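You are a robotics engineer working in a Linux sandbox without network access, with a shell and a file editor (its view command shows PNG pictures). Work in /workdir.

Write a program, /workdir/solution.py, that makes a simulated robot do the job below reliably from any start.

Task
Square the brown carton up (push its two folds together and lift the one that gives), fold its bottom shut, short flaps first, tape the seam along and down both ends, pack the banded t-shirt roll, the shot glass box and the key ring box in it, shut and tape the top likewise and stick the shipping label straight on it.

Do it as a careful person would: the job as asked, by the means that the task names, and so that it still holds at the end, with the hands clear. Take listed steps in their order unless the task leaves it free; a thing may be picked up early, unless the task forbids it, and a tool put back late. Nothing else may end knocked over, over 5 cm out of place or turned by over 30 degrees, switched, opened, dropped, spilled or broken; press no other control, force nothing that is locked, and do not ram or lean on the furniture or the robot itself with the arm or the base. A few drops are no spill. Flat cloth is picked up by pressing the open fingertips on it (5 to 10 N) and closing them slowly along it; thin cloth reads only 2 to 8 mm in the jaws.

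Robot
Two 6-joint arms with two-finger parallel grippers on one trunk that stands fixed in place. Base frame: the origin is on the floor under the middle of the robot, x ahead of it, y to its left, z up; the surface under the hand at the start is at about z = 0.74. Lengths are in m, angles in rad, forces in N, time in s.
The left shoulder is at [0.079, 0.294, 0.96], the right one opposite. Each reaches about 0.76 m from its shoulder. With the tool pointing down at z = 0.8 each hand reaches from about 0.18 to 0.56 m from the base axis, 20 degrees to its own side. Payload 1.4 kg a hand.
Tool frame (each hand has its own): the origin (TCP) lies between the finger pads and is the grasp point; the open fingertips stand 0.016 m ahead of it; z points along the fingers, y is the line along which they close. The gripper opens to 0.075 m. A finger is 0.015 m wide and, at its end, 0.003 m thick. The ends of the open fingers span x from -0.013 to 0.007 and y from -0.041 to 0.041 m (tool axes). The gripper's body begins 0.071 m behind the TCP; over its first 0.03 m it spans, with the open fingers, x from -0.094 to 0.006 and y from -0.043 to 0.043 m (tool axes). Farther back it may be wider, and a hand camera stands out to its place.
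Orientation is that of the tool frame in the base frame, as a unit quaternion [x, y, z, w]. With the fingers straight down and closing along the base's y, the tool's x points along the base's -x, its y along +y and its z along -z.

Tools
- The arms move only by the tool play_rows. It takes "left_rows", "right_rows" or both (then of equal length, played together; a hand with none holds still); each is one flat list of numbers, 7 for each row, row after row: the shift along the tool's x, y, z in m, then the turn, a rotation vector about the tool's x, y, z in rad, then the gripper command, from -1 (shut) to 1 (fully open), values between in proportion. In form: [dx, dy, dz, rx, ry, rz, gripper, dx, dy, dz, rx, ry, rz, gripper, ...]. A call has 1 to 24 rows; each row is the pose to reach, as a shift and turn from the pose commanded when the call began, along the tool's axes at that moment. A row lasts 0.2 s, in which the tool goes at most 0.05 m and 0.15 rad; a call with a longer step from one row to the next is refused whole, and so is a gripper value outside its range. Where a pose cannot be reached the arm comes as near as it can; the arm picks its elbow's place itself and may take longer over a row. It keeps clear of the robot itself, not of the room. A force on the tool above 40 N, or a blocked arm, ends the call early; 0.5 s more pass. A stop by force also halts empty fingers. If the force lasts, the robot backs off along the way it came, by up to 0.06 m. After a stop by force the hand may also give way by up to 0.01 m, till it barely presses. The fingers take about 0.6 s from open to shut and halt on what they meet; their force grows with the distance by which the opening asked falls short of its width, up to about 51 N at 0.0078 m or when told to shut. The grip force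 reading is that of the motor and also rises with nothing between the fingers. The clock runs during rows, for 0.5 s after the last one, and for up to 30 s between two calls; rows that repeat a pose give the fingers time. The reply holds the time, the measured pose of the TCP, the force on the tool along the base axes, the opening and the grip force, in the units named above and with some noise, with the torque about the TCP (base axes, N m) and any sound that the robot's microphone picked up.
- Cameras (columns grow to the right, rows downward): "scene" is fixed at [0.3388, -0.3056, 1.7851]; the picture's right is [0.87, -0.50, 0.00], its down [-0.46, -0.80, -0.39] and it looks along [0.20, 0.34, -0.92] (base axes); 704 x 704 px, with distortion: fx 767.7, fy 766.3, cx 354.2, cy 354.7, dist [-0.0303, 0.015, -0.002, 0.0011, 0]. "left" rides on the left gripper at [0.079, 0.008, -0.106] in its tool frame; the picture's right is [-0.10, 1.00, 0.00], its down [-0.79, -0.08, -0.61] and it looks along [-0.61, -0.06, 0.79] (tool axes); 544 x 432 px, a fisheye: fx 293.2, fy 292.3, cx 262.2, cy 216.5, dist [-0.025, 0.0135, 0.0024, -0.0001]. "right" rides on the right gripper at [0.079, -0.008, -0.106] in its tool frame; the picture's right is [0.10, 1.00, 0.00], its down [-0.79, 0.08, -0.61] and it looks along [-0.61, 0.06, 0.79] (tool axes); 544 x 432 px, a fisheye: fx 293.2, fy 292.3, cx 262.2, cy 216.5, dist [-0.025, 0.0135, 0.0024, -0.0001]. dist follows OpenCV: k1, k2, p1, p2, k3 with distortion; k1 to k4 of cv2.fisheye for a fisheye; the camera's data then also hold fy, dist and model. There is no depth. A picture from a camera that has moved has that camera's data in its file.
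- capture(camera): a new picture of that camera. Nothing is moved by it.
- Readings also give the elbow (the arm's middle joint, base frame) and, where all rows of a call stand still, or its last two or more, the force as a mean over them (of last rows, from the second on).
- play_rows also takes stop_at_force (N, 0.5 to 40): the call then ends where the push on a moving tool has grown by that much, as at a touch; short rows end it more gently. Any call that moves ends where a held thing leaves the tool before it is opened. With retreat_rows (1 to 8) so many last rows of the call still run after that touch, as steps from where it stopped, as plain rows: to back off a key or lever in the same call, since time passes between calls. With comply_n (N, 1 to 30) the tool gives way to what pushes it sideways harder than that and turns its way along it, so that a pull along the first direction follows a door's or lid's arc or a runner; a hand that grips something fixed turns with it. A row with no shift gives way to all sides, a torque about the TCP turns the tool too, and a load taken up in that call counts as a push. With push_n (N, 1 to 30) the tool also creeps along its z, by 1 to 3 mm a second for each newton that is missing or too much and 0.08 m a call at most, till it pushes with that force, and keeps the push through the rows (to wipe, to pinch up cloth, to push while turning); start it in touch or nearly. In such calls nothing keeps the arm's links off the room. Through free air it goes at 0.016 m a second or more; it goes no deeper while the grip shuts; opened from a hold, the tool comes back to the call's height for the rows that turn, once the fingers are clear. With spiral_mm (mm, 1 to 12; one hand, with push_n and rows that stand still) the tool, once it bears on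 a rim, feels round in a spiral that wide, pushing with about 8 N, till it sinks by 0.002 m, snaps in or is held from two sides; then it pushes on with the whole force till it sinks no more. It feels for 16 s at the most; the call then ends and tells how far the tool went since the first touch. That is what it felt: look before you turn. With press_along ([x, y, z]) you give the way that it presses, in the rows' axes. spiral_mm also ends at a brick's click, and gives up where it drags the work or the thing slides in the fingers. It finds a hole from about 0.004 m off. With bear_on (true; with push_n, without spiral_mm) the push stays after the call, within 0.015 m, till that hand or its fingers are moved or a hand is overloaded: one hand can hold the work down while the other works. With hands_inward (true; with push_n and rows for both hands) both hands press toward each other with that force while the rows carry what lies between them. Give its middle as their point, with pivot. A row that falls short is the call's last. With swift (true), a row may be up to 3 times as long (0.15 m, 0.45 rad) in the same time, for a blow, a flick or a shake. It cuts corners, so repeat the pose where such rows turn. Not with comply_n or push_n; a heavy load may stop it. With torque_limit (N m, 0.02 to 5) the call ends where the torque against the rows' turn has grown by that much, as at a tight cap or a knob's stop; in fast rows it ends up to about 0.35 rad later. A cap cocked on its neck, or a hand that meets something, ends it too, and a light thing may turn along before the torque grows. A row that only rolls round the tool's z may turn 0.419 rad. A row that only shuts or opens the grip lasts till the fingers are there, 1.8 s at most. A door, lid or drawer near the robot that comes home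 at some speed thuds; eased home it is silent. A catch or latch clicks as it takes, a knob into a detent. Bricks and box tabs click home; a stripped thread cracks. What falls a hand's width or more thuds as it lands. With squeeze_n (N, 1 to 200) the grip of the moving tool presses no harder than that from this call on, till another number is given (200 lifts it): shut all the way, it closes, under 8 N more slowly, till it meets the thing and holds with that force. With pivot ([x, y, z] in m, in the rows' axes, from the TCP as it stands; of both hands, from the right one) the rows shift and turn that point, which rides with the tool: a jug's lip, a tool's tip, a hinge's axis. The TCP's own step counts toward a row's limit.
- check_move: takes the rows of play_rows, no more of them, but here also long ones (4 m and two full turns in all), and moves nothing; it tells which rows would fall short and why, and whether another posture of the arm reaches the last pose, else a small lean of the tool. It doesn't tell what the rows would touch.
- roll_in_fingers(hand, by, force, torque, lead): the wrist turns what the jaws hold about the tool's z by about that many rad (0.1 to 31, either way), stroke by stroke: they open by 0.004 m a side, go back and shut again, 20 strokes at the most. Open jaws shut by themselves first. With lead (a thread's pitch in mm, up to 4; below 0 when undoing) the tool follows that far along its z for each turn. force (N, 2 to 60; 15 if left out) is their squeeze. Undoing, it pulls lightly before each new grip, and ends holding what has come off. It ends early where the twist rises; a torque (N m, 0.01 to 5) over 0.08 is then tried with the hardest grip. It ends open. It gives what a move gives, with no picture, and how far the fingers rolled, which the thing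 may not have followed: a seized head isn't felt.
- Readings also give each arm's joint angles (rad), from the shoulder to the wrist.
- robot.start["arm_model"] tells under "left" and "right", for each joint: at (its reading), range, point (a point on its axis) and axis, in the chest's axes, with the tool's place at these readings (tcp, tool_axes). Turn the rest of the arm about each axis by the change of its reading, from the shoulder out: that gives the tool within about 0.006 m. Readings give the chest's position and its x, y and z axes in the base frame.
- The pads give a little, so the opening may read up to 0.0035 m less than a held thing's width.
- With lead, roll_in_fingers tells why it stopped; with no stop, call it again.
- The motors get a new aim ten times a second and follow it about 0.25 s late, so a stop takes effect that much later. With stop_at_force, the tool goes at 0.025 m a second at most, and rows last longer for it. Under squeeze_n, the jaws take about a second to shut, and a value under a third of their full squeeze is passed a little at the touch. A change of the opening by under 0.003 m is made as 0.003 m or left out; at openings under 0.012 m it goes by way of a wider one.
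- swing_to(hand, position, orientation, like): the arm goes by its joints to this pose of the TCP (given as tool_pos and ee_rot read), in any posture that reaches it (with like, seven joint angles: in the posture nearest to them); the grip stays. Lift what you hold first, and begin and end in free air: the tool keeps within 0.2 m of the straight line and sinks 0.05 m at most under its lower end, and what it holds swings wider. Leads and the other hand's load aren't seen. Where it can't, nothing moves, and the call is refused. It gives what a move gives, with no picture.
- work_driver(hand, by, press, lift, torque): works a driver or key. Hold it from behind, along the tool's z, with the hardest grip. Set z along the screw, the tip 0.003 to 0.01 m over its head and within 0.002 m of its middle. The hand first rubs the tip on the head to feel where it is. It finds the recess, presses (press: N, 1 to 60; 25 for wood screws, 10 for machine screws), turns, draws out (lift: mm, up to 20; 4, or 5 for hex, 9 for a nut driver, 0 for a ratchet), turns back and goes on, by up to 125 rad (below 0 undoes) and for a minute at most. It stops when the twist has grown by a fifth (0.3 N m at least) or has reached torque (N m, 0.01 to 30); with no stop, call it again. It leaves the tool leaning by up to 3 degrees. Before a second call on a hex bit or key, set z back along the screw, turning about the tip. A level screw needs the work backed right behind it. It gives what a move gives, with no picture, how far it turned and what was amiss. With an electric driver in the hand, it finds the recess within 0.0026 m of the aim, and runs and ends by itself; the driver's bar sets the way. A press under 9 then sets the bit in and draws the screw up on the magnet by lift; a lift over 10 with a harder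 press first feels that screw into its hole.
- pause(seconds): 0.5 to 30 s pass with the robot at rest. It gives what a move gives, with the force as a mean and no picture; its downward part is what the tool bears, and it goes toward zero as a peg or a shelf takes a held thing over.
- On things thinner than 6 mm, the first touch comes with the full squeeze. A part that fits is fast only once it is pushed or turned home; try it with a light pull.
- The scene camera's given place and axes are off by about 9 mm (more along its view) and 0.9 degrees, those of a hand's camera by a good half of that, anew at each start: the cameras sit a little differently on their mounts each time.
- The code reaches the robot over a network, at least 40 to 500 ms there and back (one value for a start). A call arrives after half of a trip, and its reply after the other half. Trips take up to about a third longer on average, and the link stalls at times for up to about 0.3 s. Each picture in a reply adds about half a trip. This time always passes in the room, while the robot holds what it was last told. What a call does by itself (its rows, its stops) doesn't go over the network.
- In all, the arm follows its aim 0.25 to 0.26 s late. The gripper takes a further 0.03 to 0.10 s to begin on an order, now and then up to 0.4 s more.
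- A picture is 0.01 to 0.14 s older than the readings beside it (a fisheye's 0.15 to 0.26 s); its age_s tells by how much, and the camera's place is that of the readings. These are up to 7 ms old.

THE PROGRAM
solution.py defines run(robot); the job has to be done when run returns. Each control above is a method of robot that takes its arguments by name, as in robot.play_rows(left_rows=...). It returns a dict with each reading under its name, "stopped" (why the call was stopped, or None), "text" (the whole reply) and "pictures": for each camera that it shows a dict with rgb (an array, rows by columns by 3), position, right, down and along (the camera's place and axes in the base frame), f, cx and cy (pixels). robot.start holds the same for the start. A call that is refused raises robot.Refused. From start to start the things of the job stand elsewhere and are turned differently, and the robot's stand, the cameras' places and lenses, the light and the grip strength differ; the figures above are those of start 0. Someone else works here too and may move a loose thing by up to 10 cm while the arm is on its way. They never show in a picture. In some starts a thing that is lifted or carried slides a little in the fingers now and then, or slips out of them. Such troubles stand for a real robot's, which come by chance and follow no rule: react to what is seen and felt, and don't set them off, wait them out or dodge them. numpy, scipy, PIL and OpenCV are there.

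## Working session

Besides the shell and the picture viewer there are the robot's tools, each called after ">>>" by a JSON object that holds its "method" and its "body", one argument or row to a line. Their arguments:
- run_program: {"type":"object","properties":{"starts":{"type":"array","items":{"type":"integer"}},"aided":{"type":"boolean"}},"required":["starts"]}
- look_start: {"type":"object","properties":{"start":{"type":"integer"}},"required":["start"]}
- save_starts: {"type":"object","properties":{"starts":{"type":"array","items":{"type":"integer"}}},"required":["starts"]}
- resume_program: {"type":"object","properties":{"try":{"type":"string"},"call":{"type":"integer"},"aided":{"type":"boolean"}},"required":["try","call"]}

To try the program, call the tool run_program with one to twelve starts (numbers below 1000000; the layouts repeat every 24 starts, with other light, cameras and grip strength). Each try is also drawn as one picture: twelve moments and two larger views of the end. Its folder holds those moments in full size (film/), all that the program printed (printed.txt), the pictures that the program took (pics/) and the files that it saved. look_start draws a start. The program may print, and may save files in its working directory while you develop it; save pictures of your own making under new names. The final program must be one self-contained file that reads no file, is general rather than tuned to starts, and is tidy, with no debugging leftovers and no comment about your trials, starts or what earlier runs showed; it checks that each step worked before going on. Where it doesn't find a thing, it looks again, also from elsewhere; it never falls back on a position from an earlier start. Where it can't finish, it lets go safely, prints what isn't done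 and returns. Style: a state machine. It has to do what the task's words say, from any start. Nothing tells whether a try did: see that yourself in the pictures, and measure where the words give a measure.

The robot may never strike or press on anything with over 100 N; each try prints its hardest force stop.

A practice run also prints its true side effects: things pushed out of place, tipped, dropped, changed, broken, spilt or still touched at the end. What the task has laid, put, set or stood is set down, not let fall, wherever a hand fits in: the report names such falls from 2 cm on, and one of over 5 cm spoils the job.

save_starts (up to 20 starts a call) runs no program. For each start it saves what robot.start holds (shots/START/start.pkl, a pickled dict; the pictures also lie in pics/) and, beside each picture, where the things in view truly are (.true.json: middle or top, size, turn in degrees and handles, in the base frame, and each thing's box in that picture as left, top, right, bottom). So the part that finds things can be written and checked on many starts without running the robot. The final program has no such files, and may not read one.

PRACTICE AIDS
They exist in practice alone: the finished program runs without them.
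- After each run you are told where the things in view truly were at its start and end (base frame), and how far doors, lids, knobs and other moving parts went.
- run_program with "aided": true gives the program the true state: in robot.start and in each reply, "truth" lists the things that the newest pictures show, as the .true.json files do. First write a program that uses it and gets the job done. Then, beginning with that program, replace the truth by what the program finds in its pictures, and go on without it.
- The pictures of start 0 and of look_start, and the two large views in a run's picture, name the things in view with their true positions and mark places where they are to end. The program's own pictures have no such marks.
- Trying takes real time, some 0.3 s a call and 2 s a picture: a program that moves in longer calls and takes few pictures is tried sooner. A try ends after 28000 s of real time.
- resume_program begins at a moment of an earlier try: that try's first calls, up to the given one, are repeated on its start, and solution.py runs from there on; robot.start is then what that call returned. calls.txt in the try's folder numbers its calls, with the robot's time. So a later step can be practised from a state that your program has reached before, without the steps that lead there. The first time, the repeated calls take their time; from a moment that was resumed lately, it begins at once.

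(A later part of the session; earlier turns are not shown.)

```bash
cd /workdir; cat src/5_eyes.py src/5_eyes_carton.py
```

```text
# ------------------------------------------------------------------------------------------------------------ seeing

def polish(score, start, steps, halvings=4):
    """Climbs from a start to the nearest peak of a score that takes many rows of parameters at once."""
    best, steps = np.array(start, float), np.array(steps, float)
    stencil = grid(*[(0, -1, 1)] * len(best))
    for _ in range(60):
        tries = best + stencil * steps
        scores = score(tries)
        k = int(np.argmax(scores))
        best = tries[k]
        if k == 0:
            steps, halvings = steps / 2, halvings - 1
            if halvings < 0:
                break
    return best, float(scores[k])


def placed(points, spots):
    """Points of a thing's own frame for each row (x, y, yaw) of spots."""
    x, y, yaw = (spots[:, i, None] for i in range(3))
    a, b, z = points.T
    return np.stack([x + a * cos(yaw) - b * sin(yaw), y + a * sin(yaw) + b * cos(yaw), z + 0 * x], -1)


class Look:
    """How a thing looks from above: points of its top, in its own frame but at their true heights, and their tones."""

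    def __init__(self, points, colours, cell=0.004):
        self.points, self.tones, self.cell = points, colours, cell

    @classmethod
    def painted(cls, spacing, *patches):
        """Patches painted one over the other, each (colour, height, x0, x1, y0, y1) or (colour, height, x, y, radius),
        in mm. A colour of None leaves the patch out."""
        points = grid(*[np.arange(-260 + spacing / 2, 260, spacing)] * 2, [0])
        colours, (x, y, _) = np.full((len(points), 3), np.nan), points.T
        for colour, height, *shape in patches:
            if len(shape) == 3:
                inside = np.hypot(x - shape[0], y - shape[1]) <= shape[2]
            else:
                inside = (shape[0] <= x) & (x <= shape[1]) & (shape[2] <= y) & (y <= shape[3])
            colours[inside], points[inside, 2] = colour or np.nan, height
        used = ~np.isnan(colours[:, 0])
        return cls(points[used] / 1000 + TABLE * UP, tones(colours[used]), max(0.004, 0.002 * spacing))

    def likeness(self, view, points, shown=slice(None)):
        """How well the picture matches at each set of places for the points: 1 if fully, 0 if not at all."""
        seen, wanted = view.sample(view.tones, points[..., shown, :]), self.tones[shown]
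        seen, wanted = seen - seen.mean(-2, keepdims=True), wanted - wanted.mean(0)
        return 2 * (seen * wanted).sum((-1, -2)) / ((seen ** 2).sum((-1, -2)) + (wanted ** 2).sum())

    def candidates(self, view, low, high, count=5):
        """The spots between two corners where the thing is most likely to lie."""
        n = int(np.linalg.norm(self.points[:, :2], axis=1).max() / self.cell) + 1
        xs, ys = (np.arange(a - n * self.cell, b + n * self.cell, self.cell / 2) for a, b in zip(low, high))
        plan = view.sample(view.tones, grid(xs, ys, [np.median(self.points[:, 2])])).reshape(len(xs), len(ys), 3)
        plan = cv2.resize(plan, None, fx=0.5, fy=0.5, interpolation=cv2.INTER_AREA)
        yaws, scores = np.arange(0, 360, 10), []
        for yaw in yaws:
            cells = tuple(np.round(placed(self.points, np.array([[0, 0, yaw]]))[0, :, :2] / self.cell).astype(int).T + n)
            mask, pattern = np.zeros((2 * n + 1,) * 2, np.float32), np.zeros((2 * n + 1,) * 2 + (3,), np.float32)
            np.add.at(mask, cells, 1 / len(self.points))
            np.add.at(pattern, cells, (self.tones - self.tones.mean(0)) / len(self.points))
            means = [cv2.matchTemplate(image, mask, cv2.TM_CCORR) for image in (*cv2.split(plan), (plan ** 2).sum(-1))]
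            spread = means[3] - sum(mean ** 2 for mean in means[:3])
            scores.append(2 * cv2.matchTemplate(plan, pattern, cv2.TM_CCORR) / (spread + self.tones.var(0).sum()))
        scores, spots = np.array(scores), []
        for _ in range(count):
            k, i, j = np.unravel_index(np.argmax(scores), scores.shape)
            spots.append((low[0] + i * self.cell, low[1] + j * self.cell, yaws[k]))
            scores[np.abs(wrapped(yaws - yaws[k])) < 60, max(i - 5, 0):i + 6, max(j - 5, 0):j + 6] = -1
        return np.array(spots)

    def fit(self, view, spot, least_shown):
        """The spot (x, y, yaw) nearby that matches best, and its likeness, if enough of the thing is in sight."""
        shown = view.shows(placed(self.points, np.array([spot]))[0])
        if shown.mean() < least_shown:
            return None, -1.0
        return polish(lambda spots: self.likeness(view, placed(self.points, spots), shown), spot, (0.003, 0.003, 4))

    def find(self, view, low=(0.18, -0.55), high=(0.78, 0.62)):
        return max((self.fit(view, spot, 0.88) for spot in self.candidates(view, low, high)), key=lambda match: match[1])


GREY, WHITE, DARK, RED, AMBER, BROWN = (140, 140, 140), (190, 190, 190), (42, 43, 47), (160, 52, 48), (150, 95, 42), (150, 116, 80)
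LOOKS = {
    "t-shirt roll": Look.painted(2.5, (GREY, 20, -88, 88, -39, 39), (None, 0, -81, 81, -32, 32), (DARK, 36, -73, 73, -22, 22),
                         ((190, 150, 105), 38, -25, 25, -22, 22), ((215, 210, 210), 40, -16, 16, -11, 11), ((220, 125, 70), 40, 0, 0, 9)),
    "shot glass box": Look.painted(1.5, (WHITE, 45, -43, 43, -21, 21), ((145, 175, 187), 45, -37, -1, 5, 14), ((115, 155, 180), 45, -37, -1, -5, 5),
                           ((110, 125, 165), 45, -37, -1, -15, -5), ((130, 130, 133), 45, 9, 37, 1, 9), ((130, 130, 133), 45, 7, 39, -9, -1)),
    "key ring box": Look.painted(1.5, ((200, 165, 190), 26, -44, 44, -24, 24), ((195, 90, 145), 26, -17, 0, 16), ((205, 175, 75), 26, -17, 0, 6),
                         ((135, 112, 132), 26, 15, 38, 1, 11), ((135, 112, 132), 26, 13, 40, -11, -1)),
    GUN: Look.painted(3, (GREY, 25, -75, 55, -33, 33), (None, 0, -68, 60, -22, 22), (RED, 44, -58, 58, -10, 10), (AMBER, 53, 127, 27, 52),
              (RED, 55, 127, 27, 37), (DARK, 56, 234, -33, 10)),
    LABEL: Look.painted(2, (DARK, 75, -30, 80, -56, 56), (WHITE, 75, -57, 57, -38, 38), ((115, 115, 115), 75, -45, -21, -26, 26),
                ((155, 155, 155), 75, 10, 50, -15, 33))}
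FLAT_LOOK = Look.painted(4, (GREY, 5, -205, 205, -147, 147), (BROWN, 8, -182, 182, -125, 125), ((70, 55, 40), 10, 28, 32, -122, -52),
                 ((70, 55, 40), 10, 28, 32, 52, 122))


PRINT_LOOK = Look.painted(1.5, (WHITE, 0, -38, 36, -34, 34), ((115, 115, 115), 0, -38, -21, -26, 26),
                          *[((140, 140, 140), 0, x - 1.6, x + 1.6, low, 31) for x, low in ((-6, -30), (3, -32), (14, -10), (21, -30), (28, -6))])


def find_thing(view, name, was=None):
    """The pose of a loose thing, within a hand's length of where it was if that is given."""
    spot, likeness = LOOKS[name].find(view, *([] if was is None else [was[:2, 3] - 0.15, was[:2, 3] + 0.15]))
    return level(spot[0], spot[1], HEIGHTS.get(name, TABLE), spot[2]) if likeness > 0.74 else None


def still_there(view, name, place):
    """Whether the part of a thing that is in sight shows at the given place."""
    spot, likeness = LOOKS[name].fit(view, (*place[:2, 3], yaw_of(place)), 0.4)
    return likeness > 0.62 and near(level(spot[0], spot[1], place[2, 3], spot[2]), place, 0.008, 6)


def find_flat(view):
    spot, likeness = FLAT_LOOK.find(view, (0.25, -0.2), (0.68, 0.3))
    return lying(*spot, FLAT_SHEAR) if likeness > 0.5 else None


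def label_error(view, frame):
    """How the label's print is shifted and turned from a frame in its plane."""
    frame = frame @ pose(-TABLE * UP)
    shown = ~view.outside(apply(frame, PRINT_LOOK.points))

    def likeness(spots):
        return PRINT_LOOK.likeness(view, apply(frame, placed(PRINT_LOOK.points, spots)), shown)

    if shown.mean() < 0.8:
        return None
    spots = grid(np.arange(-0.018, 0.019, 0.002), np.arange(-0.02, 0.021, 0.008), range(-20, 21, 4))
    spot, score = polish(likeness, spots[np.argmax(likeness(spots))], (0.001, 0.002, 1))
    note("label print", 1000 * spot[:2], spot[2], score)
    return level(*spot[:2], 0, spot[2]) if score > 0.4 and np.abs(spot[:2]).max() < 0.024 else None


def gun_grip(view, tool):
    """The grip on the gun, which may have slid and turned between the pads, from the amber roll under the hand's camera."""
    gun, ring = tool @ inv(TAPE_GRIP), np.array([heading(a) for a in range(0, 360, 6)])

    def slip(x, y, turn):
        return pose(TAPE_GRIP[:3, 3] + [x, y, 0], rot(Y, turn)) @ pose(-TAPE_GRIP[:3, 3])

    def contrast(slips, width):
        circles = ROLL_TOP + ring[:, None] * np.array([[0.0535 - width], [0.0535 + width]])
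        points = np.array([apply(gun @ slip(*numbers), circles) for numbers in slips])
        step, shown = np.diff(view.sample(view.tones, points), axis=-2)[..., 0, :], ~view.outside(points, 12).any(-1)
        return (np.clip(np.abs(step[..., 0]) - step[..., 2], -0.3, 0.6) * shown).sum(-1) / (shown.sum(-1) + 3)

    slips = grid(np.linspace(-0.018, 0.018, 13), (-0.002, 0.001), range(-15, 16, 3))
    best = slips[np.argmax(contrast(slips, 0.002))]
    for width in (0.001, 0.0005, 0.00025):
        best = polish(lambda tries: contrast(tries, width), best, (width, width, 1000 * width), 3)[0]
    if contrast([best], 0.001)[0] < 0.36:
        raise Trouble("the tape gun does not sit in the hand as it should")
    return inv(slip(*best)) @ TAPE_GRIP


def clutter_map(views, boxes):
    """For each cell of the table, the distance to the nearest cell that no view shows bare or under one of the boxes."""
    cells = grid(*[corner + MAP_CELL * np.arange(n) for corner, n in zip(MAP_CORNER, MAP_SHAPE)], [TABLE])
    bare, known = np.zeros(len(cells), bool), np.zeros(len(cells), bool)
    for view in views:
        light = cv2.GaussianBlur(np.log(view.rgb.astype(np.float32).mean(-1) + 8), (0, 0), 1.0)
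        slope = np.hypot(cv2.Sobel(light, -1, 1, 0), cv2.Sobel(light, -1, 0, 1)) / 8
        shown, brightness = view.shows(cells), view.sample(light, cells)
        smooth = shown & (view.sample(cv2.dilate(slope, np.ones((3, 3))), cells) < 0.09)
        bare |= smooth & (brightness > np.percentile(brightness[smooth], 70) - 0.85)
        known |= np.any([view.behind(cells, shape, 0.014) for shape in boxes], 0) & ~view.outside(cells)
    free = (bare | known | (cells[:, 0] < TABLE_EDGE + 0.02)).reshape(MAP_SHAPE).astype(np.uint8)
    _, islands, sizes, _ = cv2.connectedComponentsWithStats(1 - free)
    free[sizes[islands, cv2.CC_STAT_AREA] < 12] = 1
    return cv2.distanceTransform(free, cv2.DIST_L2, 5) * MAP_CELL


# ------------------------------------------------------------------------------------------------- seeing the carton

FOLDINGS = ((0, 0, 0, 0), (48, 0, 48, 0), (87, 42, 87, 0), (87, 50, 87, 50), (90, 90, 90, 90))


def boards(carton):
    """The four flaps at the worked end, the four at the other and the four walls, each as a corner and two sides."""
    ends, found = (carton, carton.reversed()), []
    for end, k in itertools.product(ends, range(4)):
        found.append((end.flap(k), 0.105 if k in LONG_FLAPS else 0.073, FLAP))
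    for k in range(4):
        found.append((carton.hinge(k), *((0.105, -0.102) if k in LONG_FLAPS else (0.075, -0.094))))
    return np.array([(T[:3, 3] - half * T[:3, 0], 2 * half * T[:3, 0], height * T[:3, 2]) for T, half, height in found])


def edge_points(shapes):
    """Points along the boards' edges and the steps between them, by board, edge (crease, free edge, both sides) and point."""
    corner, u, v = np.moveaxis(shapes, 1, 0)
    starts, sides = np.stack([corner, corner + v, corner, corner + u], 1), np.stack([u, u, v, v], 1)
    points = starts[:, :, None] + sides[:, :, None] * ((np.arange(8) + 0.5) / 8)[:, None]
    return points, np.broadcast_to(sides[:, :, None] / 8, points.shape)


def first_hit(eye, points, shapes):
    """Where the rays to the points first meet one of the boards, as a share of their length."""
    corner, u, v = np.moveaxis(shapes, 1, 0)
    local = np.linalg.inv(np.stack([u, v, np.cross(u, v)], -1))
    start, rays = np.einsum("bij,bj->bi", local, eye - corner), np.einsum("bij,nj->nbi", local, points - eye)
    share = -start[:, 2] / (rays[..., 2] + 1e-12)
    inside = (np.abs(start[:, :2] + share[..., None] * rays[..., :2] - 0.5) < 0.51).all(-1)
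    return np.where(inside & (share > 0), share, np.inf).min(1)


def seam_taped(view, carton):
    """The share of the seam, as far as it is in sight, that shows amber between the two long flaps."""
    points = apply(carton.frame, grid(np.linspace(-0.098, 0.098, 25), (-0.045, -0.01, 0.01, 0.045), [HALF_HIGH])).reshape(-1, 4, 3)
    brown, shown = view.sample(view.brown, points), view.shows(points).all(1)
    return float(np.mean((brown[:, 1:3].min(1) - brown[:, ::3].max(1) > 0.25)[shown])) if shown.sum() > 8 else 0.0


def card_map(view, carton):
    """For each pixel, how much it looks like card in the open: browner than the table around and not much darker."""
    ring = apply(level(*carton.frame[:2, 3], TABLE, 0), [0.22 * heading(a) for a in range(0, 360, 10)])
    ring = ring[view.shows(ring)] if view.shows(ring).any() else ring
    light, brown = view.tones[..., 0] - np.percentile(view.sample(view.tones, ring)[:, 0], 60), view.brown - np.median(view.sample(view.brown, ring))
    return np.clip(np.minimum((light + 1.3) / 0.3, (brown - 0.1) / 0.25), 0, 1).astype(np.float32)


def misfit(view, carton, card):
    """A cost for the area where the picture has no card though a flap should show, or has it though the floor should."""
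    if not carton.standing:
        return 0.0
    patches = [(carton.flap(k) @ pose([0, -0.002, FLAP / 2], rot(X, 90)), 0.065, 0.03, 1) for k in range(4)]
    patches.append((level(*carton.frame[:2, 3], TABLE + 0.012, yaw_of(carton.frame)), 0.085, 0.055, 0))
    shapes, area = boards(carton), 0.0
    for T, half_length, half_width, wanted in patches:
        points = apply(T, grid(np.linspace(-half_length, half_length, 7), np.linspace(-half_width, half_width, 5), [0]))
        shown = (first_hit(view.eye, points, shapes) > 0.998) & view.shows(points)
        area += max(unit(view.eye - T[:3, 3]) @ T[:3, 2], 0) * 0.011 * np.mean(shown * np.abs(wanted - view.sample(card, points)))
    return 30 * area


class Sketch:
    """The edges that a carton would show in a view, and how the picture changes across each of them."""

    OFFSETS = np.linspace(-0.016, 0.016, 33)

    def __init__(self, view, carton):
        self.view, self.carton, shapes = view, carton, boards(carton)
        points, steps = edge_points(shapes)
        marked, cut, faint = np.zeros((3, *points.shape[:3]), bool)
        marked[:8, 1:], cut[:8, 1] = True, True
        faint[:8, 2:], faint[4:8], faint[:4, 1] = True, carton.standing, np.array(carton.flaps)[:, None] > 89
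        normals, lengthwise = (np.repeat(unit(v), 32, 0) for v in (np.cross(shapes[:, 1], shapes[:, 2]), shapes[:, 2]))
        points, steps = points.reshape(-1, 3), steps.reshape(-1, 3)
        if carton.standing:
            shapes = np.vstack([shapes, [(shapes[6, 0] * [1, 1, 0] + TABLE * UP, shapes[6, 1], shapes[4, 0] + shapes[4, 1] - shapes[6, 0])]])
        rays = unit(points - view.eye)
        across = np.cross(steps, rays) + 1e-9
        free = [np.isinf(first_hit(view.eye, points + side * 0.004 * unit(across), shapes)) for side in (1, -1)]
        in_front = (1 - first_hit(view.eye, points, shapes)) * np.linalg.norm(points - view.eye, axis=1) < 0.003
        self.used = used = np.flatnonzero(in_front & (marked.ravel() | free[0] | free[1]) & view.shows(points))
        self.rim, self.cut = (free[0] != free[1])[used], (cut.ravel() & ((lengthwise * rays).sum(1) < -0.5))[used]
        self.needed = self.rim | ~faint.ravel()[used]
        self.across, self.steps = unit(across[used]) * np.where(free[0][used], 1, -1)[:, None], steps[used]
        thickness = (self.rim & ~self.cut) * BOARD / 2 * np.abs((self.across * normals[used]).sum(1))
        self.points, lengths = points[used] + self.across * thickness[:, None], np.linalg.norm(across[used], axis=1)
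        # Edges that fall on the same line in the picture share its worth.
        gaps = (rays[used] - rays[used, None]) * np.linalg.norm(self.points - view.eye, axis=1)[:, None, None]
        aside = (gaps * self.across[:, None]).sum(-1)
        lengthways = np.sqrt(np.maximum((gaps ** 2).sum(-1) - aside ** 2, 0))
        overlap = np.clip((lengths + lengths[:, None]) / 2 - lengthways, 0, np.minimum(lengths, lengths[:, None]))
        self.lengths = lengths ** 2 / (overlap * np.clip(2 - np.abs(aside) / 0.003, 0, 1) * (self.across @ self.across.T) ** 2).sum(1)

    def strengths(self, offsets):
        """For each point and offset across its edge, how clear an edge shows there, from 0 to 1. The outline parts brown
        from grey, a cut edge shows its dark flutes, and any other edge is a step in brightness."""
        def tones_at(shift):
            points = self.points[:, None] + (offsets + shift)[:, None] * self.across[:, None]
            return np.moveaxis(self.view.sample(self.view.tones, points + np.linspace(-0.4, 0.4, 6)[:, None, None, None] * self.steps[:, None]).mean(0), -1, 0)

        (light_in, red_in, yellow_in), (light_out, red_out, yellow_out) = tones_at(-0.0015), tones_at(0.0015)
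        fall, step = yellow_in - yellow_out + (red_in - red_out) / 2, np.abs(light_in - light_out)
        beside = np.array([tones_at(-0.0035)[0], tones_at(0.0035)[0]])
        flutes = 0.75 * beside.min(0) + 0.25 * beside.max(0) - tones_at(0)[0]
        strength = np.maximum(np.where(self.rim[:, None], fall / 0.22, step / 0.2), 0)
        strength = np.where(self.cut[:, None], np.maximum(0.4 * strength, flutes / 0.12), strength)
        return strength ** 2 / (1 + strength ** 2)

    def support(self):
        """The length of the edges that the picture bears out, less a cost for those that should show and do not, and the
        share of these that do."""
        needed = self.lengths * self.needed
        if needed.sum() < 0.3:
            return -1.0, 0.0
        clear = self.strengths(np.array([-0.0015, 0, 0.0015])).max(1)
        return np.where(self.needed, clear - 0.4, np.maximum(clear - 0.4, 0)) @ self.lengths, clear @ needed / needed.sum()

    def placed_best(self, reach, turn):
        """The carton shifted and turned, within the limits, to where its outline best parts brown from grey."""
        F, rim = self.carton.frame, np.flatnonzero(self.rim)[::2]
        shifts = np.arange(-reach, reach + 0.001, 0.01)
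        spots, brown = grid(F[0, 3] + shifts, F[1, 3] + shifts, np.arange(-turn, turn + 1, 6)), self.view.brown
        inner, outer = (self.view.sample(brown, placed(self.points[rim] + side * self.across[rim] - F[:3, 3] * [1, 1, 0], spots)) for side in (-0.008, 0.008))
        x, y, yaw = spots[np.argmax(np.clip(inner - outer, -0.2, 0.6) @ self.lengths[rim] - 0.1 * np.linalg.norm(spots[:, :2] - F[:2, 3], axis=1))]
        return self.carton.at(pose([x, y, F[2, 3]], rot(UP, yaw) @ F[:3, :3]))

    def fitted(self, blur):
        """The carton changed a little, so that its edges fall on those in the picture that are within about `blur`."""
        carton, F = self.carton, self.carton.frame
        shut, stiff = min(carton.flaps) >= 90, carton.shear > 85 or min(carton.under) >= 90
        spread = np.array([0.02, 0.02, 10, 0.5 if shut or stiff else 10, *[5 if carton.standing and not shut else 0.3] * 4])

        def changed(dx, dy, turn, shear, *flaps):
            spot = F[0, 3] + dx, F[1, 3] + dy, yaw_of(F) + turn
            frame = level(*spot[:2], F[2, 3], spot[2]) if carton.standing else lying(*spot, carton.shear + shear).frame
            return Carton(frame, min(carton.shear + shear, FLAT_SHEAR + 1), tuple(np.clip(np.add(carton.flaps, flaps), -30, 91).tolist()), carton.under)

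        shapes = [edge_points(boards(changed(*change)))[0].reshape(-1, 3)[self.used] for change in np.vstack([np.zeros(8), -0.02 * np.diag(spread)])]
        slopes = np.column_stack([((shapes[0] - shape) * self.across).sum(1) / 0.02 for shape in shapes[1:]])
        strengths, change = self.strengths(self.OFFSETS) ** 2, np.zeros(8)
        for width in np.geomspace(blur, 0.0012, 12):
            pull = strengths * np.exp(-0.5 * ((self.OFFSETS - (slopes @ change)[:, None]) / width) ** 2)
            weights = self.lengths * pull.sum(1) / (pull.sum(1) + 0.4) / 0.02 / width ** 2
            targets = pull @ self.OFFSETS / (pull.sum(1) + 1e-9)
            change = np.linalg.solve(slopes.T * weights @ slopes + 3 * np.eye(8), slopes.T @ (weights * targets))
        return changed(*change * spread)


def match_carton(view, guess, reach, turn):
    """Fits a carton to a view. Returns how well it matches, the share of its edges that show, and the carton."""
    sketch = Sketch(view, guess)
    if sketch.lengths[sketch.rim].sum() < 0.25:
        return -1.0, 0.0, guess
    carton = Sketch(view, sketch.placed_best(reach, turn)).fitted(0.007)
    card = card_map(view, carton)

    def worth(k, angle):
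        folded = carton.folded(k, angle)
        return Sketch(view, folded).support()[0] - misfit(view, folded, card) + 0.03 * np.exp(-((angle - guess.flaps[k]) / 20) ** 2)

    for blur in (0.004, 0.002):
        if min(guess.flaps) > 75 and seam_taped(view, carton) > 0.5:
            carton = replace(carton, flaps=(90.0,) * 4)
        elif carton.standing:
            for k in LONG_FLAPS + SHORT_FLAPS:
                over = max(carton.flaps[i] for i in LONG_FLAPS) * (k in SHORT_FLAPS)
                angles = [84 + over / 15] if over > 20 else [carton.flaps[k], *range(-9, 91, 3)]
                carton = carton.folded(k, max(angles, key=lambda angle: worth(k, angle)))
        carton = Sketch(view, carton).fitted(blur)
    score, share = Sketch(view, carton).support()
    return score - misfit(view, carton, card), share, carton


def find_held_shut(view, guess):
    """The carton while a hand holds its flaps down and hides part of it. A long flap that still stands up is told as such."""
    carton = guess
    for blur in (0.008, 0.004, 0.002):
        carton = replace(Sketch(view, carton).fitted(blur), flaps=guess.flaps)
    card, (score, share) = card_map(view, carton), Sketch(view, carton).support()
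    raised_flaps = [carton.folded(k, angle) for k in LONG_FLAPS for angle in range(30, 61, 3)]
    gains = [Sketch(view, other).support()[0] - misfit(view, other, card) - score + misfit(view, carton, card) for other in raised_flaps]
    return raised_flaps[np.argmax(gains)] if max(gains) > 0.05 else carton if share > 0.4 else None


def find_carton(view, guess):
    """The carton: about as it is guessed to be, else farther off, else in any other way that it may have come to rest."""
    x, y, yaw = *guess.frame[:2, 3], yaw_of(guess.frame)
    ends = [c.at(level(x, y, TABLE + (HALF_HIGH if min(c.under) > 75 else 0.125), yaw)) for c in (guess, guess.reversed())
            if min(c.under) > 75 or max(c.under) < 20]
    on_side = [lying(x, y, yaw, shear) for shear in (FLAT_SHEAR, 73, 60, 46, 32, 17, 2, -13) if max(guess.flaps + guess.under) < 20]
    likely, matches = [guess] if guess.standing else on_side, []
    refolded = [replace(guess, flaps=flaps) for flaps in FOLDINGS if guess.standing]
    for shapes, reach, turn, enough in ((likely, 0.04, 18, 0.7), (likely, 0.15, 42, 0.68), (refolded, 0.15, 42, 0.58), (ends + on_side, 0.15, 90, 0.58)):
        matches += [match_carton(view, shape, reach, turn) for shape in shapes]
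        _, share, carton = max(matches, key=lambda match: match[0])
        if share > enough:
            return carton
    return None
```

```bash
cd /workdir; cat dev/lib.py; cat dev/pic; dev/pic 103:18 2 1 358 398
```

```text
import glob,json,pickle,os,sys,time
exec(compile("".join(open(f).read() for f in sorted(glob.glob('/workdir/src/*.py'))),'src','exec'))
np.set_printoptions(precision=3, suppress=True, linewidth=220)
def picture(p):
    p=p.replace('.png',''); d=json.load(open(p+'.json')); d['rgb']=cv2.imread(p+'.png')[...,::-1]; return d
def save(n,im,g=1): cv2.imwrite(f'/workdir/tmp/{n}.png',(255*(np.clip(im,0,255)[...,::-1]/255.)**g).astype(np.uint8))
def sheet(n,ims,cols,g=1):
    H=max(i.shape[0] for i in ims);W=max(i.shape[1] for i in ims)
    ims=[cv2.copyMakeBorder(np.ascontiguousarray(i).astype(np.uint8),0,H-i.shape[0]+2,0,W-i.shape[1]+2,0) for i in ims]
    while len(ims)%cols: ims.append(np.zeros_like(ims[0]))
    save(n,np.vstack([np.hstack(ims[k:k+cols]) for k in range(0,len(ims),cols)]),g)
def label_im(im,t): im=np.ascontiguousarray(im); cv2.putText(im,str(t),(3,12),0,0.42,(0,255,0),1); return im
def records(d):
    out=[]
    with open(d+'/views.pkl','rb') as f:
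        while True:
            try: out.append(pickle.load(f))
            except EOFError: break
    files=sorted([f for f in glob.glob(d+'/pics/*.png') if not os.path.basename(f).startswith('000')],key=lambda f:int(os.path.basename(f).split('_')[0]))
    ns=[r['n'] for r in out if r['kind']=='view']; file=dict(zip(ns[::-1],files[::-1]))
    for r in out:
        r['file']=file.get(r['n']); r['dir']=d; r['args']=[Carton(*a[1:]) if isinstance(a,tuple) and a and isinstance(a[0],str) and a[0]=='carton' else a for a in r['args']]
        r['T']={t['name'].replace('brown carton ',''):t for t in r['truth']}
    return out
def view_of(r,correction=None):
    v=View(picture(r['file']),r['blockers']); v.pose=v.given@(r['correction'] if correction is None else correction); return v
def rundirs(*ns): return [d for n in ns for d in sorted(glob.glob('/workdir/runs/%03d_*'%n),key=lambda d:int(d.split('start')[-1].split('_')[0]))]
_h=open('/workdir/dev/harness.py').read(); exec(_h[_h.index('TRUE_NAME ='):_h.index('def plain')])
def true_camera(v,T,report=False):
    """correction of the scene camera from things with truth"""
    P,U=[],[]
    for n in (*GOODS,LABEL):
        t=true_thing(T,n)
        if t is None: continue
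        sp,l=LOOKS[n].find(v,t[:2,3]-0.04,t[:2,3]+0.04)
        if l>0.75:
            z=np.median(LOOKS[n].points[:,2]); P.append([*t[:2,3],z]); U.append(v.project([sp[0],sp[1],z]))
    P,U=np.array(P),np.array(U); keep=v.pose
    def res(c):
        v.pose=v.given@pose(c[:3]*[0.006,0.006,0.012],Rotation.from_rotvec(0.009*c[3:]).as_matrix())
        return np.concatenate([((v.project(P)-U)/0.6).ravel(),c])
    r=res(least_squares(res,np.zeros(6)).x); C=inv(v.given)@v.pose; v.pose=keep
    if report: print('   true cam',len(P),'px rms %.2f'%(0.6*np.sqrt((r[:-6]**2).mean())),r[-6:])
    return C
def on_level(v,px,z):
    p=np.array([0.4,0,z])
    for _ in range(8):
        J=np.column_stack([(v.project(p+1e-4*e)-v.project(p))/1e-4 for e in (X,Y)]); p[:2]+=np.linalg.solve(J,px-v.project(p))
    return p

HANDS=("left","right"); SIDE={"left":1.0,"right":-1.0}
def load_ck(run,start,n):
    f=glob.glob('/workdir/runs/%03d_start%d/ck_%04d_*.pkl'%(run,start,n))[0]; d=pickle.load(open(f,'rb')); j=d['job']
    for k,v in j.items():
        if isinstance(v,tuple) and v and isinstance(v[0],str) and v[0]=='carton': j[k]=Carton(*v[1:])
    j['clutter']=j['clutter'].astype(float)
    j['arms']=[Links(a['side'],a['offsets'],a['base']-np.array([0.06,0.3*a['side'],0.96])) for a in d['arms']]
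    return j
#!/usr/bin/env python3
# pic run cols scale call... -> tmp/a.png ; scene pictures are cropped to the work area
import sys
exec(open('/workdir/dev/lib.py').read())
run=sys.argv[1]; d=[x for x in glob.glob('/workdir/runs/%03d_*'%int(run.split(':')[0])) if ':' not in run or x.endswith('start'+run.split(':')[1])][0]
R={r['n']:r for r in records(d) if r['kind']=='view'}; ims=[]; sc=float(sys.argv[3])
for n in sys.argv[4:]:
    r=R[int(n)]; v=view_of(r); im=v.rgb
    if r['camera']=='scene':
        c=r['carton']; u=v.project(c[1][:3,3] if c else [0.42,0.03,0.8]).astype(int); h=int(globals().get('H',150))
        im=im[max(u[1]-h,0):u[1]+h,max(u[0]-h,0):u[0]+h]
    else: im=cv2.resize(im[::-1,::-1],None,fx=0.6,fy=0.6,interpolation=cv2.INTER_AREA)
    ims.append(label_im(cv2.resize(im,None,fx=sc,fy=sc,interpolation=cv2.INTER_CUBIC),n))
sheet('a',ims,int(sys.argv[2]),0.8)
```

View /workdir/tmp/a.png

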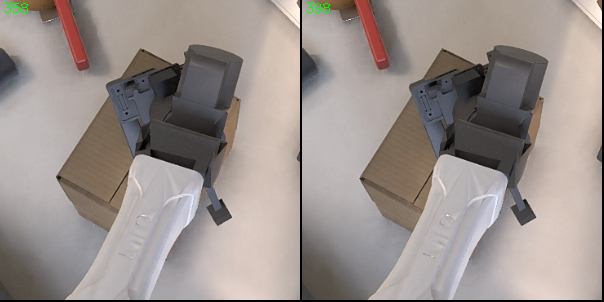

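```bash
cd /workdir; cat src/7_bench.py; sed -n 280,520p src/8_job.py
```

```text
# ------------------------------------------------------------------------------------------------ looking and handling

Held = namedtuple("Held", "name grip home")


def aside_pose(arm, azimuth):
    """A hand drawn in near its shoulder, swung outward by the azimuth."""
    axes = rot(UP, arm.side * azimuth)
    return pose(arm.base + axes @ [0.24, 0, 0.04], axes @ axes_zx([0.3, 0, -1], -X))


def carried(name, grip):
    """The load of a thing that is held by the given grip."""
    back = inv(grip)
    if name == GUN:
        balls = np.column_stack([apply(back, GUN_BALLS[:, :3]), GUN_BALLS[:, 3]])
        return Load(balls, GUN_WEIGHT, apply(back, GUN_MIDDLE), apply(back, ROLLER))
    length, width, height = GOODS[name].size
    centres = apply(back, grid([(width - length) / 2, 0, (length - width) / 2], [0], [height / 2]))
    return Load(np.column_stack([centres, [0.03] * 3]), 1.0, centres[1])


def jaws_for(name):
    return 0.06 if name == GUN else GOODS[name].size[1] + 0.02


class Bench:
    """What is known of the things on the table, and the ways to find them, take them and put them down."""

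    def __init__(self, robot):
        self.rig = Rig(robot)
        self.eyes = Eyes(self.rig)
        self.arms = self.left, self.right = self.rig.arms
        self.carton, self.places, self.clutter, self.view = None, {}, np.zeros(MAP_SHAPE), None

    def room(self, *skip):
        skip += tuple(arm.held.name for arm in self.arms if arm.held)
        boxes = [b for name, T in self.places.items() if name not in skip for b in thing_boxes(name, T)]
        return Room(boxes + (self.carton.boxes() if self.carton and CARTON not in skip else []), self.clutter)

    def travel(self, arm, goal, width=None, margin=0.02):
        arm.travel(goal, self.room(), width, margin)

    def rest(self, arm, azimuth=0):
        if not near(arm.goal, aside_pose(arm, azimuth), 0.02, 8):
            self.travel(arm, aside_pose(arm, azimuth), margin=0.015)

    def clear_view(self, points, arms, allowed=0.03):
        """Swings those of the arms aside that hide the points from the scene camera."""
        for arm in arms:
            if self.eyes.hidden(points, arm) > allowed:
                self.rest(arm, min((0, 20, 40, 60, -15), key=lambda azimuth: 0.0002 * abs(azimuth)
                                   + max(self.eyes.hidden(points, arm, aside_pose(arm, azimuth)), allowed)))

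    def peer(self, arm, target):
        """A picture of a place from a hand's camera."""
        def eye(turn, pitch, distance):
            way = heading(arm.bearing(target) + turn)
            along = way * cos(pitch) - UP * sin(pitch)
            return [tip(target - distance * along, axes_zx(along, -way - UP) @ rot(Y, 18), CAMERA_IN_TOOL)]

        options = itertools.product((0, -25, 25), (40, 55, 70, 85, 100), (0.25, 0.3, 0.35))
        best = choose(arm, eye, options, replace(self.room(), other_arm=arm.other.shape()), hand_balls(WIDE_OPEN),
                      lambda turn, pitch, distance: 0.002 * (abs(turn) + abs(pitch - 80)))
        self.travel(arm, eye(*best)[0], WIDE_OPEN)
        return self.eyes.hand(arm)

    def views(self, points, arms):
        """Views of some points: from above, then with the arms swung right out, then from the hands' cameras."""
        if self.eyes.last.outside(points).mean() < 0.5:
            self.clear_view(points, arms)
            yield self.eyes.scene()
            for arm in arms:
                self.rest(arm, 60)
            yield self.eyes.scene()
        middle = points.mean(0)
        for arm in sorted(arms, key=lambda arm: -arm.side * middle[1]):
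            for shift in ((0, 0), (0.12, 0), (-0.08, 0), (0, 0.13), (0, -0.13)):
                with suppress(Trouble):
                    yield self.peer(arm, middle + [*shift, 0])
            self.rest(arm, 20)

    def search(self, what, finder, points, arms=None):
        for view in self.views(points, self.arms if arms is None else arms):
            found = finder(view)
            if found is not None:
                self.view = view
                return found
        raise Trouble(f"the {what} is not to be seen")

    def find(self, name, arms=None):
        """Finds a loose thing afresh, near where it was last seen."""
        was = self.places[name]
        points = np.vstack([box_points(b, 3) for b in thing_boxes(name, was)])
        self.places[name] = self.search(name, lambda view: find_thing(view, name, was), points, arms)
        return self.places[name]

    def find_carton(self, arms=None, finder=None):
        guess = self.carton
        points = np.vstack([box_points(b, 3) for b in guess.boxes()])
        self.carton = self.search(CARTON, lambda view: (finder or find_carton)(view, guess), points, arms)
        return self.carton

    def approach(self, name, arm, pose_for, width, arms=None):
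        """Brings a hand to the pose that `pose_for` gives for a thing's place, and makes sure that the thing is still there."""
        for _ in range(3):
            place = self.places[name]
            self.travel(arm, pose_for(place), width, 0.015)
            if still_there(self.eyes.hand(arm), name, place) or still_there(self.eyes.scene(), name, place):
                return place
            if near(self.find(name, arms), place, 0.005, 4):
                self.travel(arm, pose_for(place), width, 0.015)
                return place
        raise Trouble(f"the {name} does not stay in its place")

    def pick_up(self, name, arm, grip_for, arms=None):
        """Takes a thing from the table by the grip that `grip_for` gives for its place, and returns that grip."""
        width, squeeze = (HANDLE_WIDTH, 200) if name == GUN else (GOODS[name].size[1], GOODS[name].squeeze)
        place = self.approach(name, arm, lambda T: backed(T @ grip_for(T), 0.065), jaws_for(name), arms)
        grip = grip_for(place)
        arm.move(place @ grip, step=0.02)
        if arm.at[2, 3] - arm.goal[2, 3] > 0.012 or abs(arm.grip(0, squeeze) - width) > 0.006:
            raise Trouble(f"the {name} is not in the jaws")
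        arm.held, arm.load = Held(name, grip, place), carried(name, grip)
        arm.move(raised(place @ grip, 0.06), step=0.02)
        if arm.opening < width - 0.008:
            raise Trouble(f"the {name} has slipped out")
        return grip

    def set_down(self, arm, place):
        name, T = arm.held.name, place @ arm.held.grip
        self.travel(arm, raised(T, 0.05))
        arm.move(raised(T, 0.003), step=0.015)
        arm.load = Load()
        arm.move(raised(T, -0.002), hold=1)
        arm.grip(jaws_for(name))
        arm.held, self.places[name] = None, place
        arm.move(backed(T, 0.065))

    def draw_clear(self, arm):
        """After a setback: lets go of a flap, and draws the hand off whatever it touches."""
        if arm.held and arm.opening < 0.01:
            name, grip, home = arm.held
            self.places[name], arm.held = level(*(arm.at @ inv(grip))[:2, 3], home[2, 3], yaw_of(home)), None
        arm.move(arm.at, ORIGIN)
        if arm.held:
            ways = [moved(arm.at, [0, arm.side * aside, 0.03]) for aside in (0.02, 0)]
        else:
            arm.load = Load()
            arm.grip(max(arm.opening, 0.02))
            ways = [raised(backed(arm.at, back), up) for back, up in ((0.045, 0.015), (0.02, 0.035), (0, 0.04), (0.04, 0))]
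        ways = [T for T in ways if arm.reach(T) > 0.03]
        if ways:
            arm.move(ways[0], step=0.015)

    def let_go(self):
        """Draws both hands clear and sets down what they hold."""
        for arm in self.arms:
            with suppress(Trouble):
                self.draw_clear(arm)
        for arm in self.arms:
            if arm.held:
                with suppress(Trouble):
                    self.rest(arm.other)
                with suppress(Trouble):
                    self.set_down(arm, arm.held.home)

    def free_spot(self, name, spots, liked, arm, grips, room):
        """The place for a thing, of the spots (x, y, yaw), that is clear and near the liked one, and where the hand can
        take it by each kind of grip; `grips` lists for each kind the grips that would do."""
        outline = np.vstack([box_points(b, 4) for b in thing_boxes(name, pose())])
        places = np.array([level(x, y, liked[2, 3], yaw) for x, y, yaw in spots])
        points = outline @ np.swapaxes(places[:, :3, :3], 1, 2) + places[:, None, :3, 3]
        clear = np.minimum(room.distances(points).min((1, 2)), points[..., 0].min(1) - TABLE_EDGE + 0.015)
        cost = 12 * np.maximum(0.025 - clear, 0) + 0.06 * self.eyes.last.outside(points).any(1)
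        cost += np.linalg.norm(spots[:, :2] - liked[:2, 3], axis=1) + 0.0005 * np.abs(wrapped(spots[:, 2] - yaw_of(liked)))
        best = np.argsort(cost)[:1500]
        best = best[clear[best] > 0.003]
        if not len(best):
            raise Trouble(f"there is no room for the {name}")
        tool = hand_balls(jaws_for(name))
        eases = np.min([np.max([ease(arm, places[best, None] @ [grip, raised(grip, 0.06), backed(grip, 0.065)], room, tool)
                                for grip in kind], 0) for kind in grips], 0)
        k = np.argmin(cost[best] + 3 * np.maximum(0.2 - eases, 0))
        note("spot", name, spots[best[k]], round(clear[best[k]], 3), round(eases[k], 2))
        return places[best[k]]


        def grip_for(place):
            def poses(*option):
                return [backed(place @ top_grip(good.grip_height, *option), back) for back in (0, 0.065)]

            options = itertools.product(range(-50, 51, 10), (0, 180), (0, -10, 10, -18, 18), (0, -0.022, 0.022))
            return top_grip(good.grip_height, *choose(arm, poses, options, self.room(name), tool,
                                                      lambda lean, flip, tilt, along: 0.004 * abs(lean) + 0.012 * abs(tilt) + 4 * abs(along)))

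        place = self.find(name)
        packable = max(ease(arm, [place @ grip, raised(place @ grip, 0.07)], room, tool) for grip in packing) > 0.15
        if not packable or room.distances(box_points(thing_boxes(name, place)[0], 4)).min() < 0.025:
            grip = self.pick_up(name, arm, grip_for)
            spots = grid(np.arange(0.24, 0.62, 0.02), arm.side * np.arange(0.18, 0.6, 0.02), np.arange(-180, 180, 15))
            liked = level(0.27, arm.side * 0.32, TABLE, 0 if grip[0, 0] < 0 else 180)
            self.set_down(arm, self.free_spot(name, spots, liked, arm, [[grip], packing], room))
        self.to_park.pop(0)
        return "park"

    def opening_room(self, flat, room):
        """How much room the hands and the walls have if the flat carton is opened where it is (1 for a comfortable amount)."""
        C = crease_frame(flat)
        pins = [pin_pose(C, -0.139, 0.025, 33), pin_pose(C, -0.12, -0.012)]
        spades = [spade_pose(C, 0, 0.172), spade_pose(C, 5, 0.18), spade_pose(C, 5, 0.175, -0.03), spade_pose(C, 140, along=-0.03)]
        hand = room.clearances(self.right, self.right.solve(spades)[0], hand_balls(SPADE_JAWS))[:, 1 + len(STAND):].min()
        walls = np.vstack([box_points(flat.boxes()[0], 8), apply(C, grid(np.linspace(-0.125, 0.125, 8), [0.26], [0.05]))])
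        return min(self.left.reach(pins).min() / 0.2, self.right.reach(spades).min() / 0.2, hand / 0.02 + 0.5, room.distances(walls).min() / 0.025)

    def slide_flat(self, goal):
        """One stroke of two pressing fingertips that takes the flat carton toward a goal, by 50 degrees at most."""
        yaw = yaw_of(self.carton.frame)
        turn = wrapped(yaw_of(goal) - yaw)
        stroke = turn / np.ceil(max(abs(turn), 1) / 50)
        start, end = level(*self.carton.frame[:2, 3], TABLE, yaw), level(*goal[:2, 3], TABLE, yaw + stroke)
        room, outline = self.room(CARTON), grid(np.linspace(-0.18, 0.18, 9), np.linspace(-0.125, 0.125, 7), [0.005])

        def way_by(dx, dy, late):
            middle = level(*(start[:2, 3] + end[:2, 3]) / 2 + [dx, dy], TABLE, yaw + late * stroke)
            last = end if stroke == turn else moved(end, [dx, dy, 0])
            return [blend(A, B, t) for A, B in ((start, middle), (middle, last)) for t in (0.34, 0.67, 1)]

        def cost(option):
            points = np.array([apply(T, outline) for T in way_by(*option)])
            clear = np.minimum(room.distances(points).min((1, 2)), points[..., 0].min(1) - 0.165)
            return np.hypot(*option[:2]) + 0.02 * abs(option[2] - 0.5) + 5 * np.maximum(0.012 - clear, 0).sum()

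        way = way_by(*min(itertools.product((0, -0.02, 0.02, 0.04), np.arange(-0.06, 0.061, 0.02), (0.5, 0.1, 0.9)), key=cost))

        def finger_way(arm):
            spot = rot(UP, 90 - yaw - stroke / 2) @ [arm.side * 0.105, 0, 0]

            def poses(lean):
                return [tip(apply(T, spot), axes_zx([sin(lean), -0.25 * arm.side, -cos(lean)], -X)) for T in (start, *way)]

            return poses(*choose(arm, poses, grid(range(-10, 41, 5)), room, hand_balls(0), lambda lean: 0.004 * abs(lean)))

        fingers = {arm: finger_way(arm) for arm in self.arms}
        for arm, poses in fingers.items():
            self.travel(arm, raised(poses[0], 0.045), 0.0)
        self.rig.go({arm: [raised(poses[0], 0.006)] * 2 for arm, poses in fingers.items()}, step=0.008, hold=1,
                    push=dict.fromkeys(self.arms, [ORIGIN, -5 * UP]))
        self.rig.go({arm: [raised(T, arm.at[2, 3] - T[2, 3]) for T in poses[1:]] for arm, poses in fingers.items()}, step=0.012, hold=1,
                    push={arm: 2 * unit(np.diff(np.array(poses)[:, :3, 3], axis=0) + 1e-6) - 5 * UP for arm, poses in fingers.items()})
        self.rig.go({arm: [arm.at, raised(arm.at, 0.045)] for arm in self.arms}, step=0.02, push=dict.fromkeys(self.arms, ORIGIN))
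        self.carton = lying(*way[-1][:2, 3], yaw_of(way[-1]), FLAT_SHEAR)

    def place_flat(self):
        """Slides the flat carton to where it can be opened, with its bottom end toward the robot."""
        for _ in range(8):
            carton = self.find_carton()
            if carton.standing:
                return "fetch_gun"
            if carton.shear < 78:
                return "square_up" if carton.shear > 15 else "stand_up"
            now, *rooms = np.minimum([self.opening_room(flat, self.room(CARTON)) for flat in (carton, *FLATS)], 1.3)
            note("opening room", now, max(rooms))
            if now > min(max(rooms) - 0.35, 0.8) and 53 < yaw_of(carton.frame) < 92:
                return "prise"
            self.slide_flat(FLATS[np.argmax([room - np.dot(apart(flat.frame, carton.frame), (1, 0.003)) for flat, room in zip(FLATS, rooms)])].frame)
        raise Trouble("the flat carton does not follow the fingers")

    def prise(self):
        """Pins the lowest flap by the ledge that juts out, then pushes the right fold toward the left one and lifts it."""
        left, right, C = self.left, self.right, crease_frame(self.carton)
        feel = {left: pin_pose(C, -0.139, 0), right: spade_pose(C, 0, 0.172)}
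        for arm, jaws in zip(self.arms, (0.0, SPADE_JAWS)):
            self.travel(arm, raised(feel[arm], 0.025), jaws, 0.015)
        self.rig.go({arm: raised(T, -0.007) for arm, T in feel.items()}, step=0.005, hold=1)
        floor = {arm: arm.at[2, 3] - T[2, 3] for arm, T in feel.items()}
        hover = {left: raised(feel[left], floor[left] + 0.004), right: raised(feel[right], floor[right] + 0.002)}
        self.rig.go(hover, step=0.005)
        for arm, T in hover.items():
            arm.settle(T, 2)
        left.move(moved(left.goal, 0.018 * C[:3, 0]), step=0.003)
        note("slid", left.at[2, 3] - feel[left][2, 3] - floor[left])
        ledge = moved(left.goal, 0.003 * C[:3, 0] - 0.005 * UP)
        left.move([ledge, ledge], [ORIGIN, 3 * C[:3, 0] - 12 * UP], step=0.003, hold=1)
        note("ledge", left.at[2, 3] - feel[left][2, 3] - floor[left], list(floor.values()), apply(inv(C) @ left.at, FINGERTIP))
        if left.at[2, 3] - feel[left][2, 3] - floor[left] > 0.0048:
            raise Trouble("the fingers have missed the ledge")

        def spade(angle):
            return raised(spade_pose(C, angle), (floor[right] + 0.001) * cos(angle))

        right.move(spade(0), step=0.004)
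        right.move([spade(a) for a in range(2, 25, 2)])
        note("lag", right.at[:3, 3] - right.goal[:3, 3])
        if right.goal[2, 3] - right.at[2, 3] < 0.007:
            raise Trouble("the fold rises without the walls opening")
        right.move([spade(a) for a in range(26, 47, 2)], hold=2)
        check("up")
        right.move([spade(a) for a in range(40, 4, -5)] + [spade_pose(C, 5, 0.18)], step=0.02)
        self.unpin()
        self.carton = lying(*apply(C, [0.005, HALF_LONG - HALF_WIDE * sin(77), 0])[:2], yaw_of(C) + 90, 77.0)
        check("prised")
        return "square_up"

    def unpin(self):
        self.left.move([self.left.at, raised(backed(self.left.at, 0.03), 0.005)], ORIGIN, step=0.01)

    def square_up(self):
        """Pins the lowest flap further in and takes the walls well past square, from where they spring back to it."""
        left, right, C = self.left, self.right, crease_frame(self.carton)
        risen = np.clip(82 - self.carton.shear, 3, 50)

        def spade(angle, radius=None):
            return spade_pose(C, angle, radius, -0.03)

        self.travel(left, pin_pose(C, -0.139, 0.025, 33), 0.0, 0.015)
        self.travel(right, spade(risen, 0.177), SPADE_JAWS, 0.015)
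        pin = pin_pose(C, -0.111, 0, 33)
        left.move([pin_pose(C, -0.135, 0.013, 33), raised(pin, 0.013), pin, pin], [ORIGIN] * 3 + [-15 * UP], step=0.005, hold=1)
        note("pin", left.at[2, 3] - pin[2, 3])
        right.move(spade(risen), step=0.01)
        right.move([spade(a) for a in np.linspace(risen, 140, 30)], hold=4)
        check("over")
        right.move([spade(a) for a in range(135, 54, -10)] + [spade(45, 0.16)])
        self.unpin()
        self.carton = lying(*apply(C, [0, HALF_LONG, 0])[:2], yaw_of(C) + 90, 4.0)
        if abs(self.find_carton().shear) > 15:
            raise Trouble("the carton has not stayed square")
        return "stand_up"

    def stand_up(self):
        """Takes the tube by its upper bottom flap and stands it up, bottom upward."""
        right, carton = self.right, self.carton
        goal = carton.at(level(*LATCH_SPOT[:2], TABLE + 0.125, LATCH_SPOT[2]))

        def way(along, lean, flip, askew):
            poses = []
            for t, lift in ((0, 0), (0, 0.06), (0.25, 0.075), (0.5, 0.075), (0.75, 0.06), (1, 0.03), (1, 0)):
                flap = carton.at(raised(blend(carton.frame, goal.frame, t), lift)).flap(3, 0)
                poses.append(pinch_pose(flap, along, lean, flip, 0.054, askew + t * (5 - askew)))
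            return [backed(poses[0], 0.055), *poses, backed(poses[-1], 0.05)]

        options = itertools.product(np.arange(-0.025, 0.051, 0.0125), range(20, 51, 5), (1, -1), (10, 14, 18, 22))
        best = choose(right, way, options, self.room(CARTON), hand_balls(0.02),
                      lambda along, lean, flip, askew: 2 * abs(along) + 0.002 * lean + 0.012 * askew)
        note("stand", best)
        before, grip, *lifted, down, after = way(*best)
        self.rest(self.left)
        self.travel(right, before, 0.06, 0.015)
        right.move(grip, step=0.015)
        if right.grip(0) < 0.0012:
            raise Trouble("the flap is not in the jaws")
        right.move(lifted, step=0.025, turn=5)
        right.move(down, step=0.01, hold=1)
        right.grip(0.04)
        right.move(after)
        self.carton = goal
        if not self.find_carton().standing:
            raise Trouble("the carton does not stand")
        self.steps_done = 1
        return "fetch_gun"

    def move_gun(self, goal):
        """Carries the gun to a place, with a change of grip on the way if no one grip suits both ends."""
        left, room, grips = self.left, self.room(GUN), [carry_grip(lean) for lean in range(0, 61, 5)]

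        def eases(place):
            poses = [[T, backed(T, 0.065), raised(T, 0.06)] for T in place @ grips]
            return np.minimum(ease(left, poses, room, hand_balls(0.03)), 0.35) - 0.002 * np.arange(len(grips))

        for _ in range(4):
            place, stop = self.find(GUN), goal
            if near(place, goal, 0.02, 8):
                return
            here, there = eases(place), eases(goal)
            if np.minimum(here, there).max() < min(0.2, here.max() - 0.05, there.max() - 0.05):
                spots = grid(np.arange(0.42, 0.6, 0.015), np.arange(0.2, 0.37, 0.015), np.arange(0, 71, 10))
                stop = self.free_spot(GUN, spots, blend(place, goal, 0.5), left, [[grips[np.argmax(end)]] for end in (here, there)], room)
            self.pick_up(GUN, left, lambda T: grips[np.argmax(np.minimum(eases(T), eases(stop)))])
            self.set_down(left, stop)
        raise Trouble("the tape gun does not get to its place")

    def fetch_gun(self):
        """Lays the tape gun where the left hand can take it the way that taping needs."""
        self.move_gun(self.gun_stand)
        return "close"

    def close(self):
        """Looks how far the flaps at the upper end are folded."""
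        short = min(self.find_carton().flaps[k] for k in SHORT_FLAPS)
        return "fold_short" if short < 40 else "latch" if short < 75 else "shut_long"

    def at_spot(self, spot):
        return near(self.carton.frame, level(spot[0], spot[1], self.carton.frame[2, 3], spot[2]), 0.016, 4.5)

    def fold(self, arm, k, spot, angle=None):
        """Pinches a flap, slides the carton by it to a spot, and breaks its crease by bending it to the angle."""
        here = self.carton
        there = here if self.at_spot(spot) else here.at(level(spot[0], spot[1], here.frame[2, 3], spot[2]))
        now = here.flaps[k]
        last = now if angle is None else angle

        def poses(*option):
            first, *later = (pinch_pose(flap, *option) for flap in (here.flap(k), there.flap(k), there.flap(k, last)))
            return [backed(first, 0.045), first, *later]

        span = 0.08 if k in LONG_FLAPS else 0.03
        options = list(itertools.product(np.linspace(-span, span, 5), range(-50, 51, 10), (1, -1)))
        if k in LONG_FLAPS and angle:
            options = [(-0.093, lean, 1) for lean in (54, 58, 62, 66, 70)]
        options = [option for option in options if arm.reach(poses(*option)[:2]).min() > 0.08]
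        if not options:
            raise Trouble(f"the {arm.name} hand cannot reach the flap")
        room = Room(self.room(CARTON).boxes + there.boxes(k), self.clutter)
        grip = choose(arm, lambda *o: poses(*o)[2:], options, room, hand_balls(0.004), lambda along, lean, flip: 0.001 * abs(lean) + 0.5 * abs(along))
        note("fold", arm.name, k, grip)
        self.rest(arm.other)
        self.travel(arm, poses(*grip)[0], 0.05, 0.015)
        arm.move(poses(*grip)[1], step=0.02)
        if arm.grip(0) < 0.0012:
            raise Trouble("the flap is not in the jaws")
        if there is not here:
            way = [raised(pinch_pose(here.at(blend(here.frame, there.frame, t)).flap(k), *grip), 0.004) for t in (0.25, 0.5, 0.75, 1)]
            arm.move(way, step=0.02, turn=4.5)
            arm.settle(way[-1])
            self.carton = there
        if angle is not None:
            arm.move([pinch_pose(there.flap(k, a), *grip) for a in np.linspace(now, angle, 9)[1:]], hold=2)
            last = max(now, angle / 2)
```

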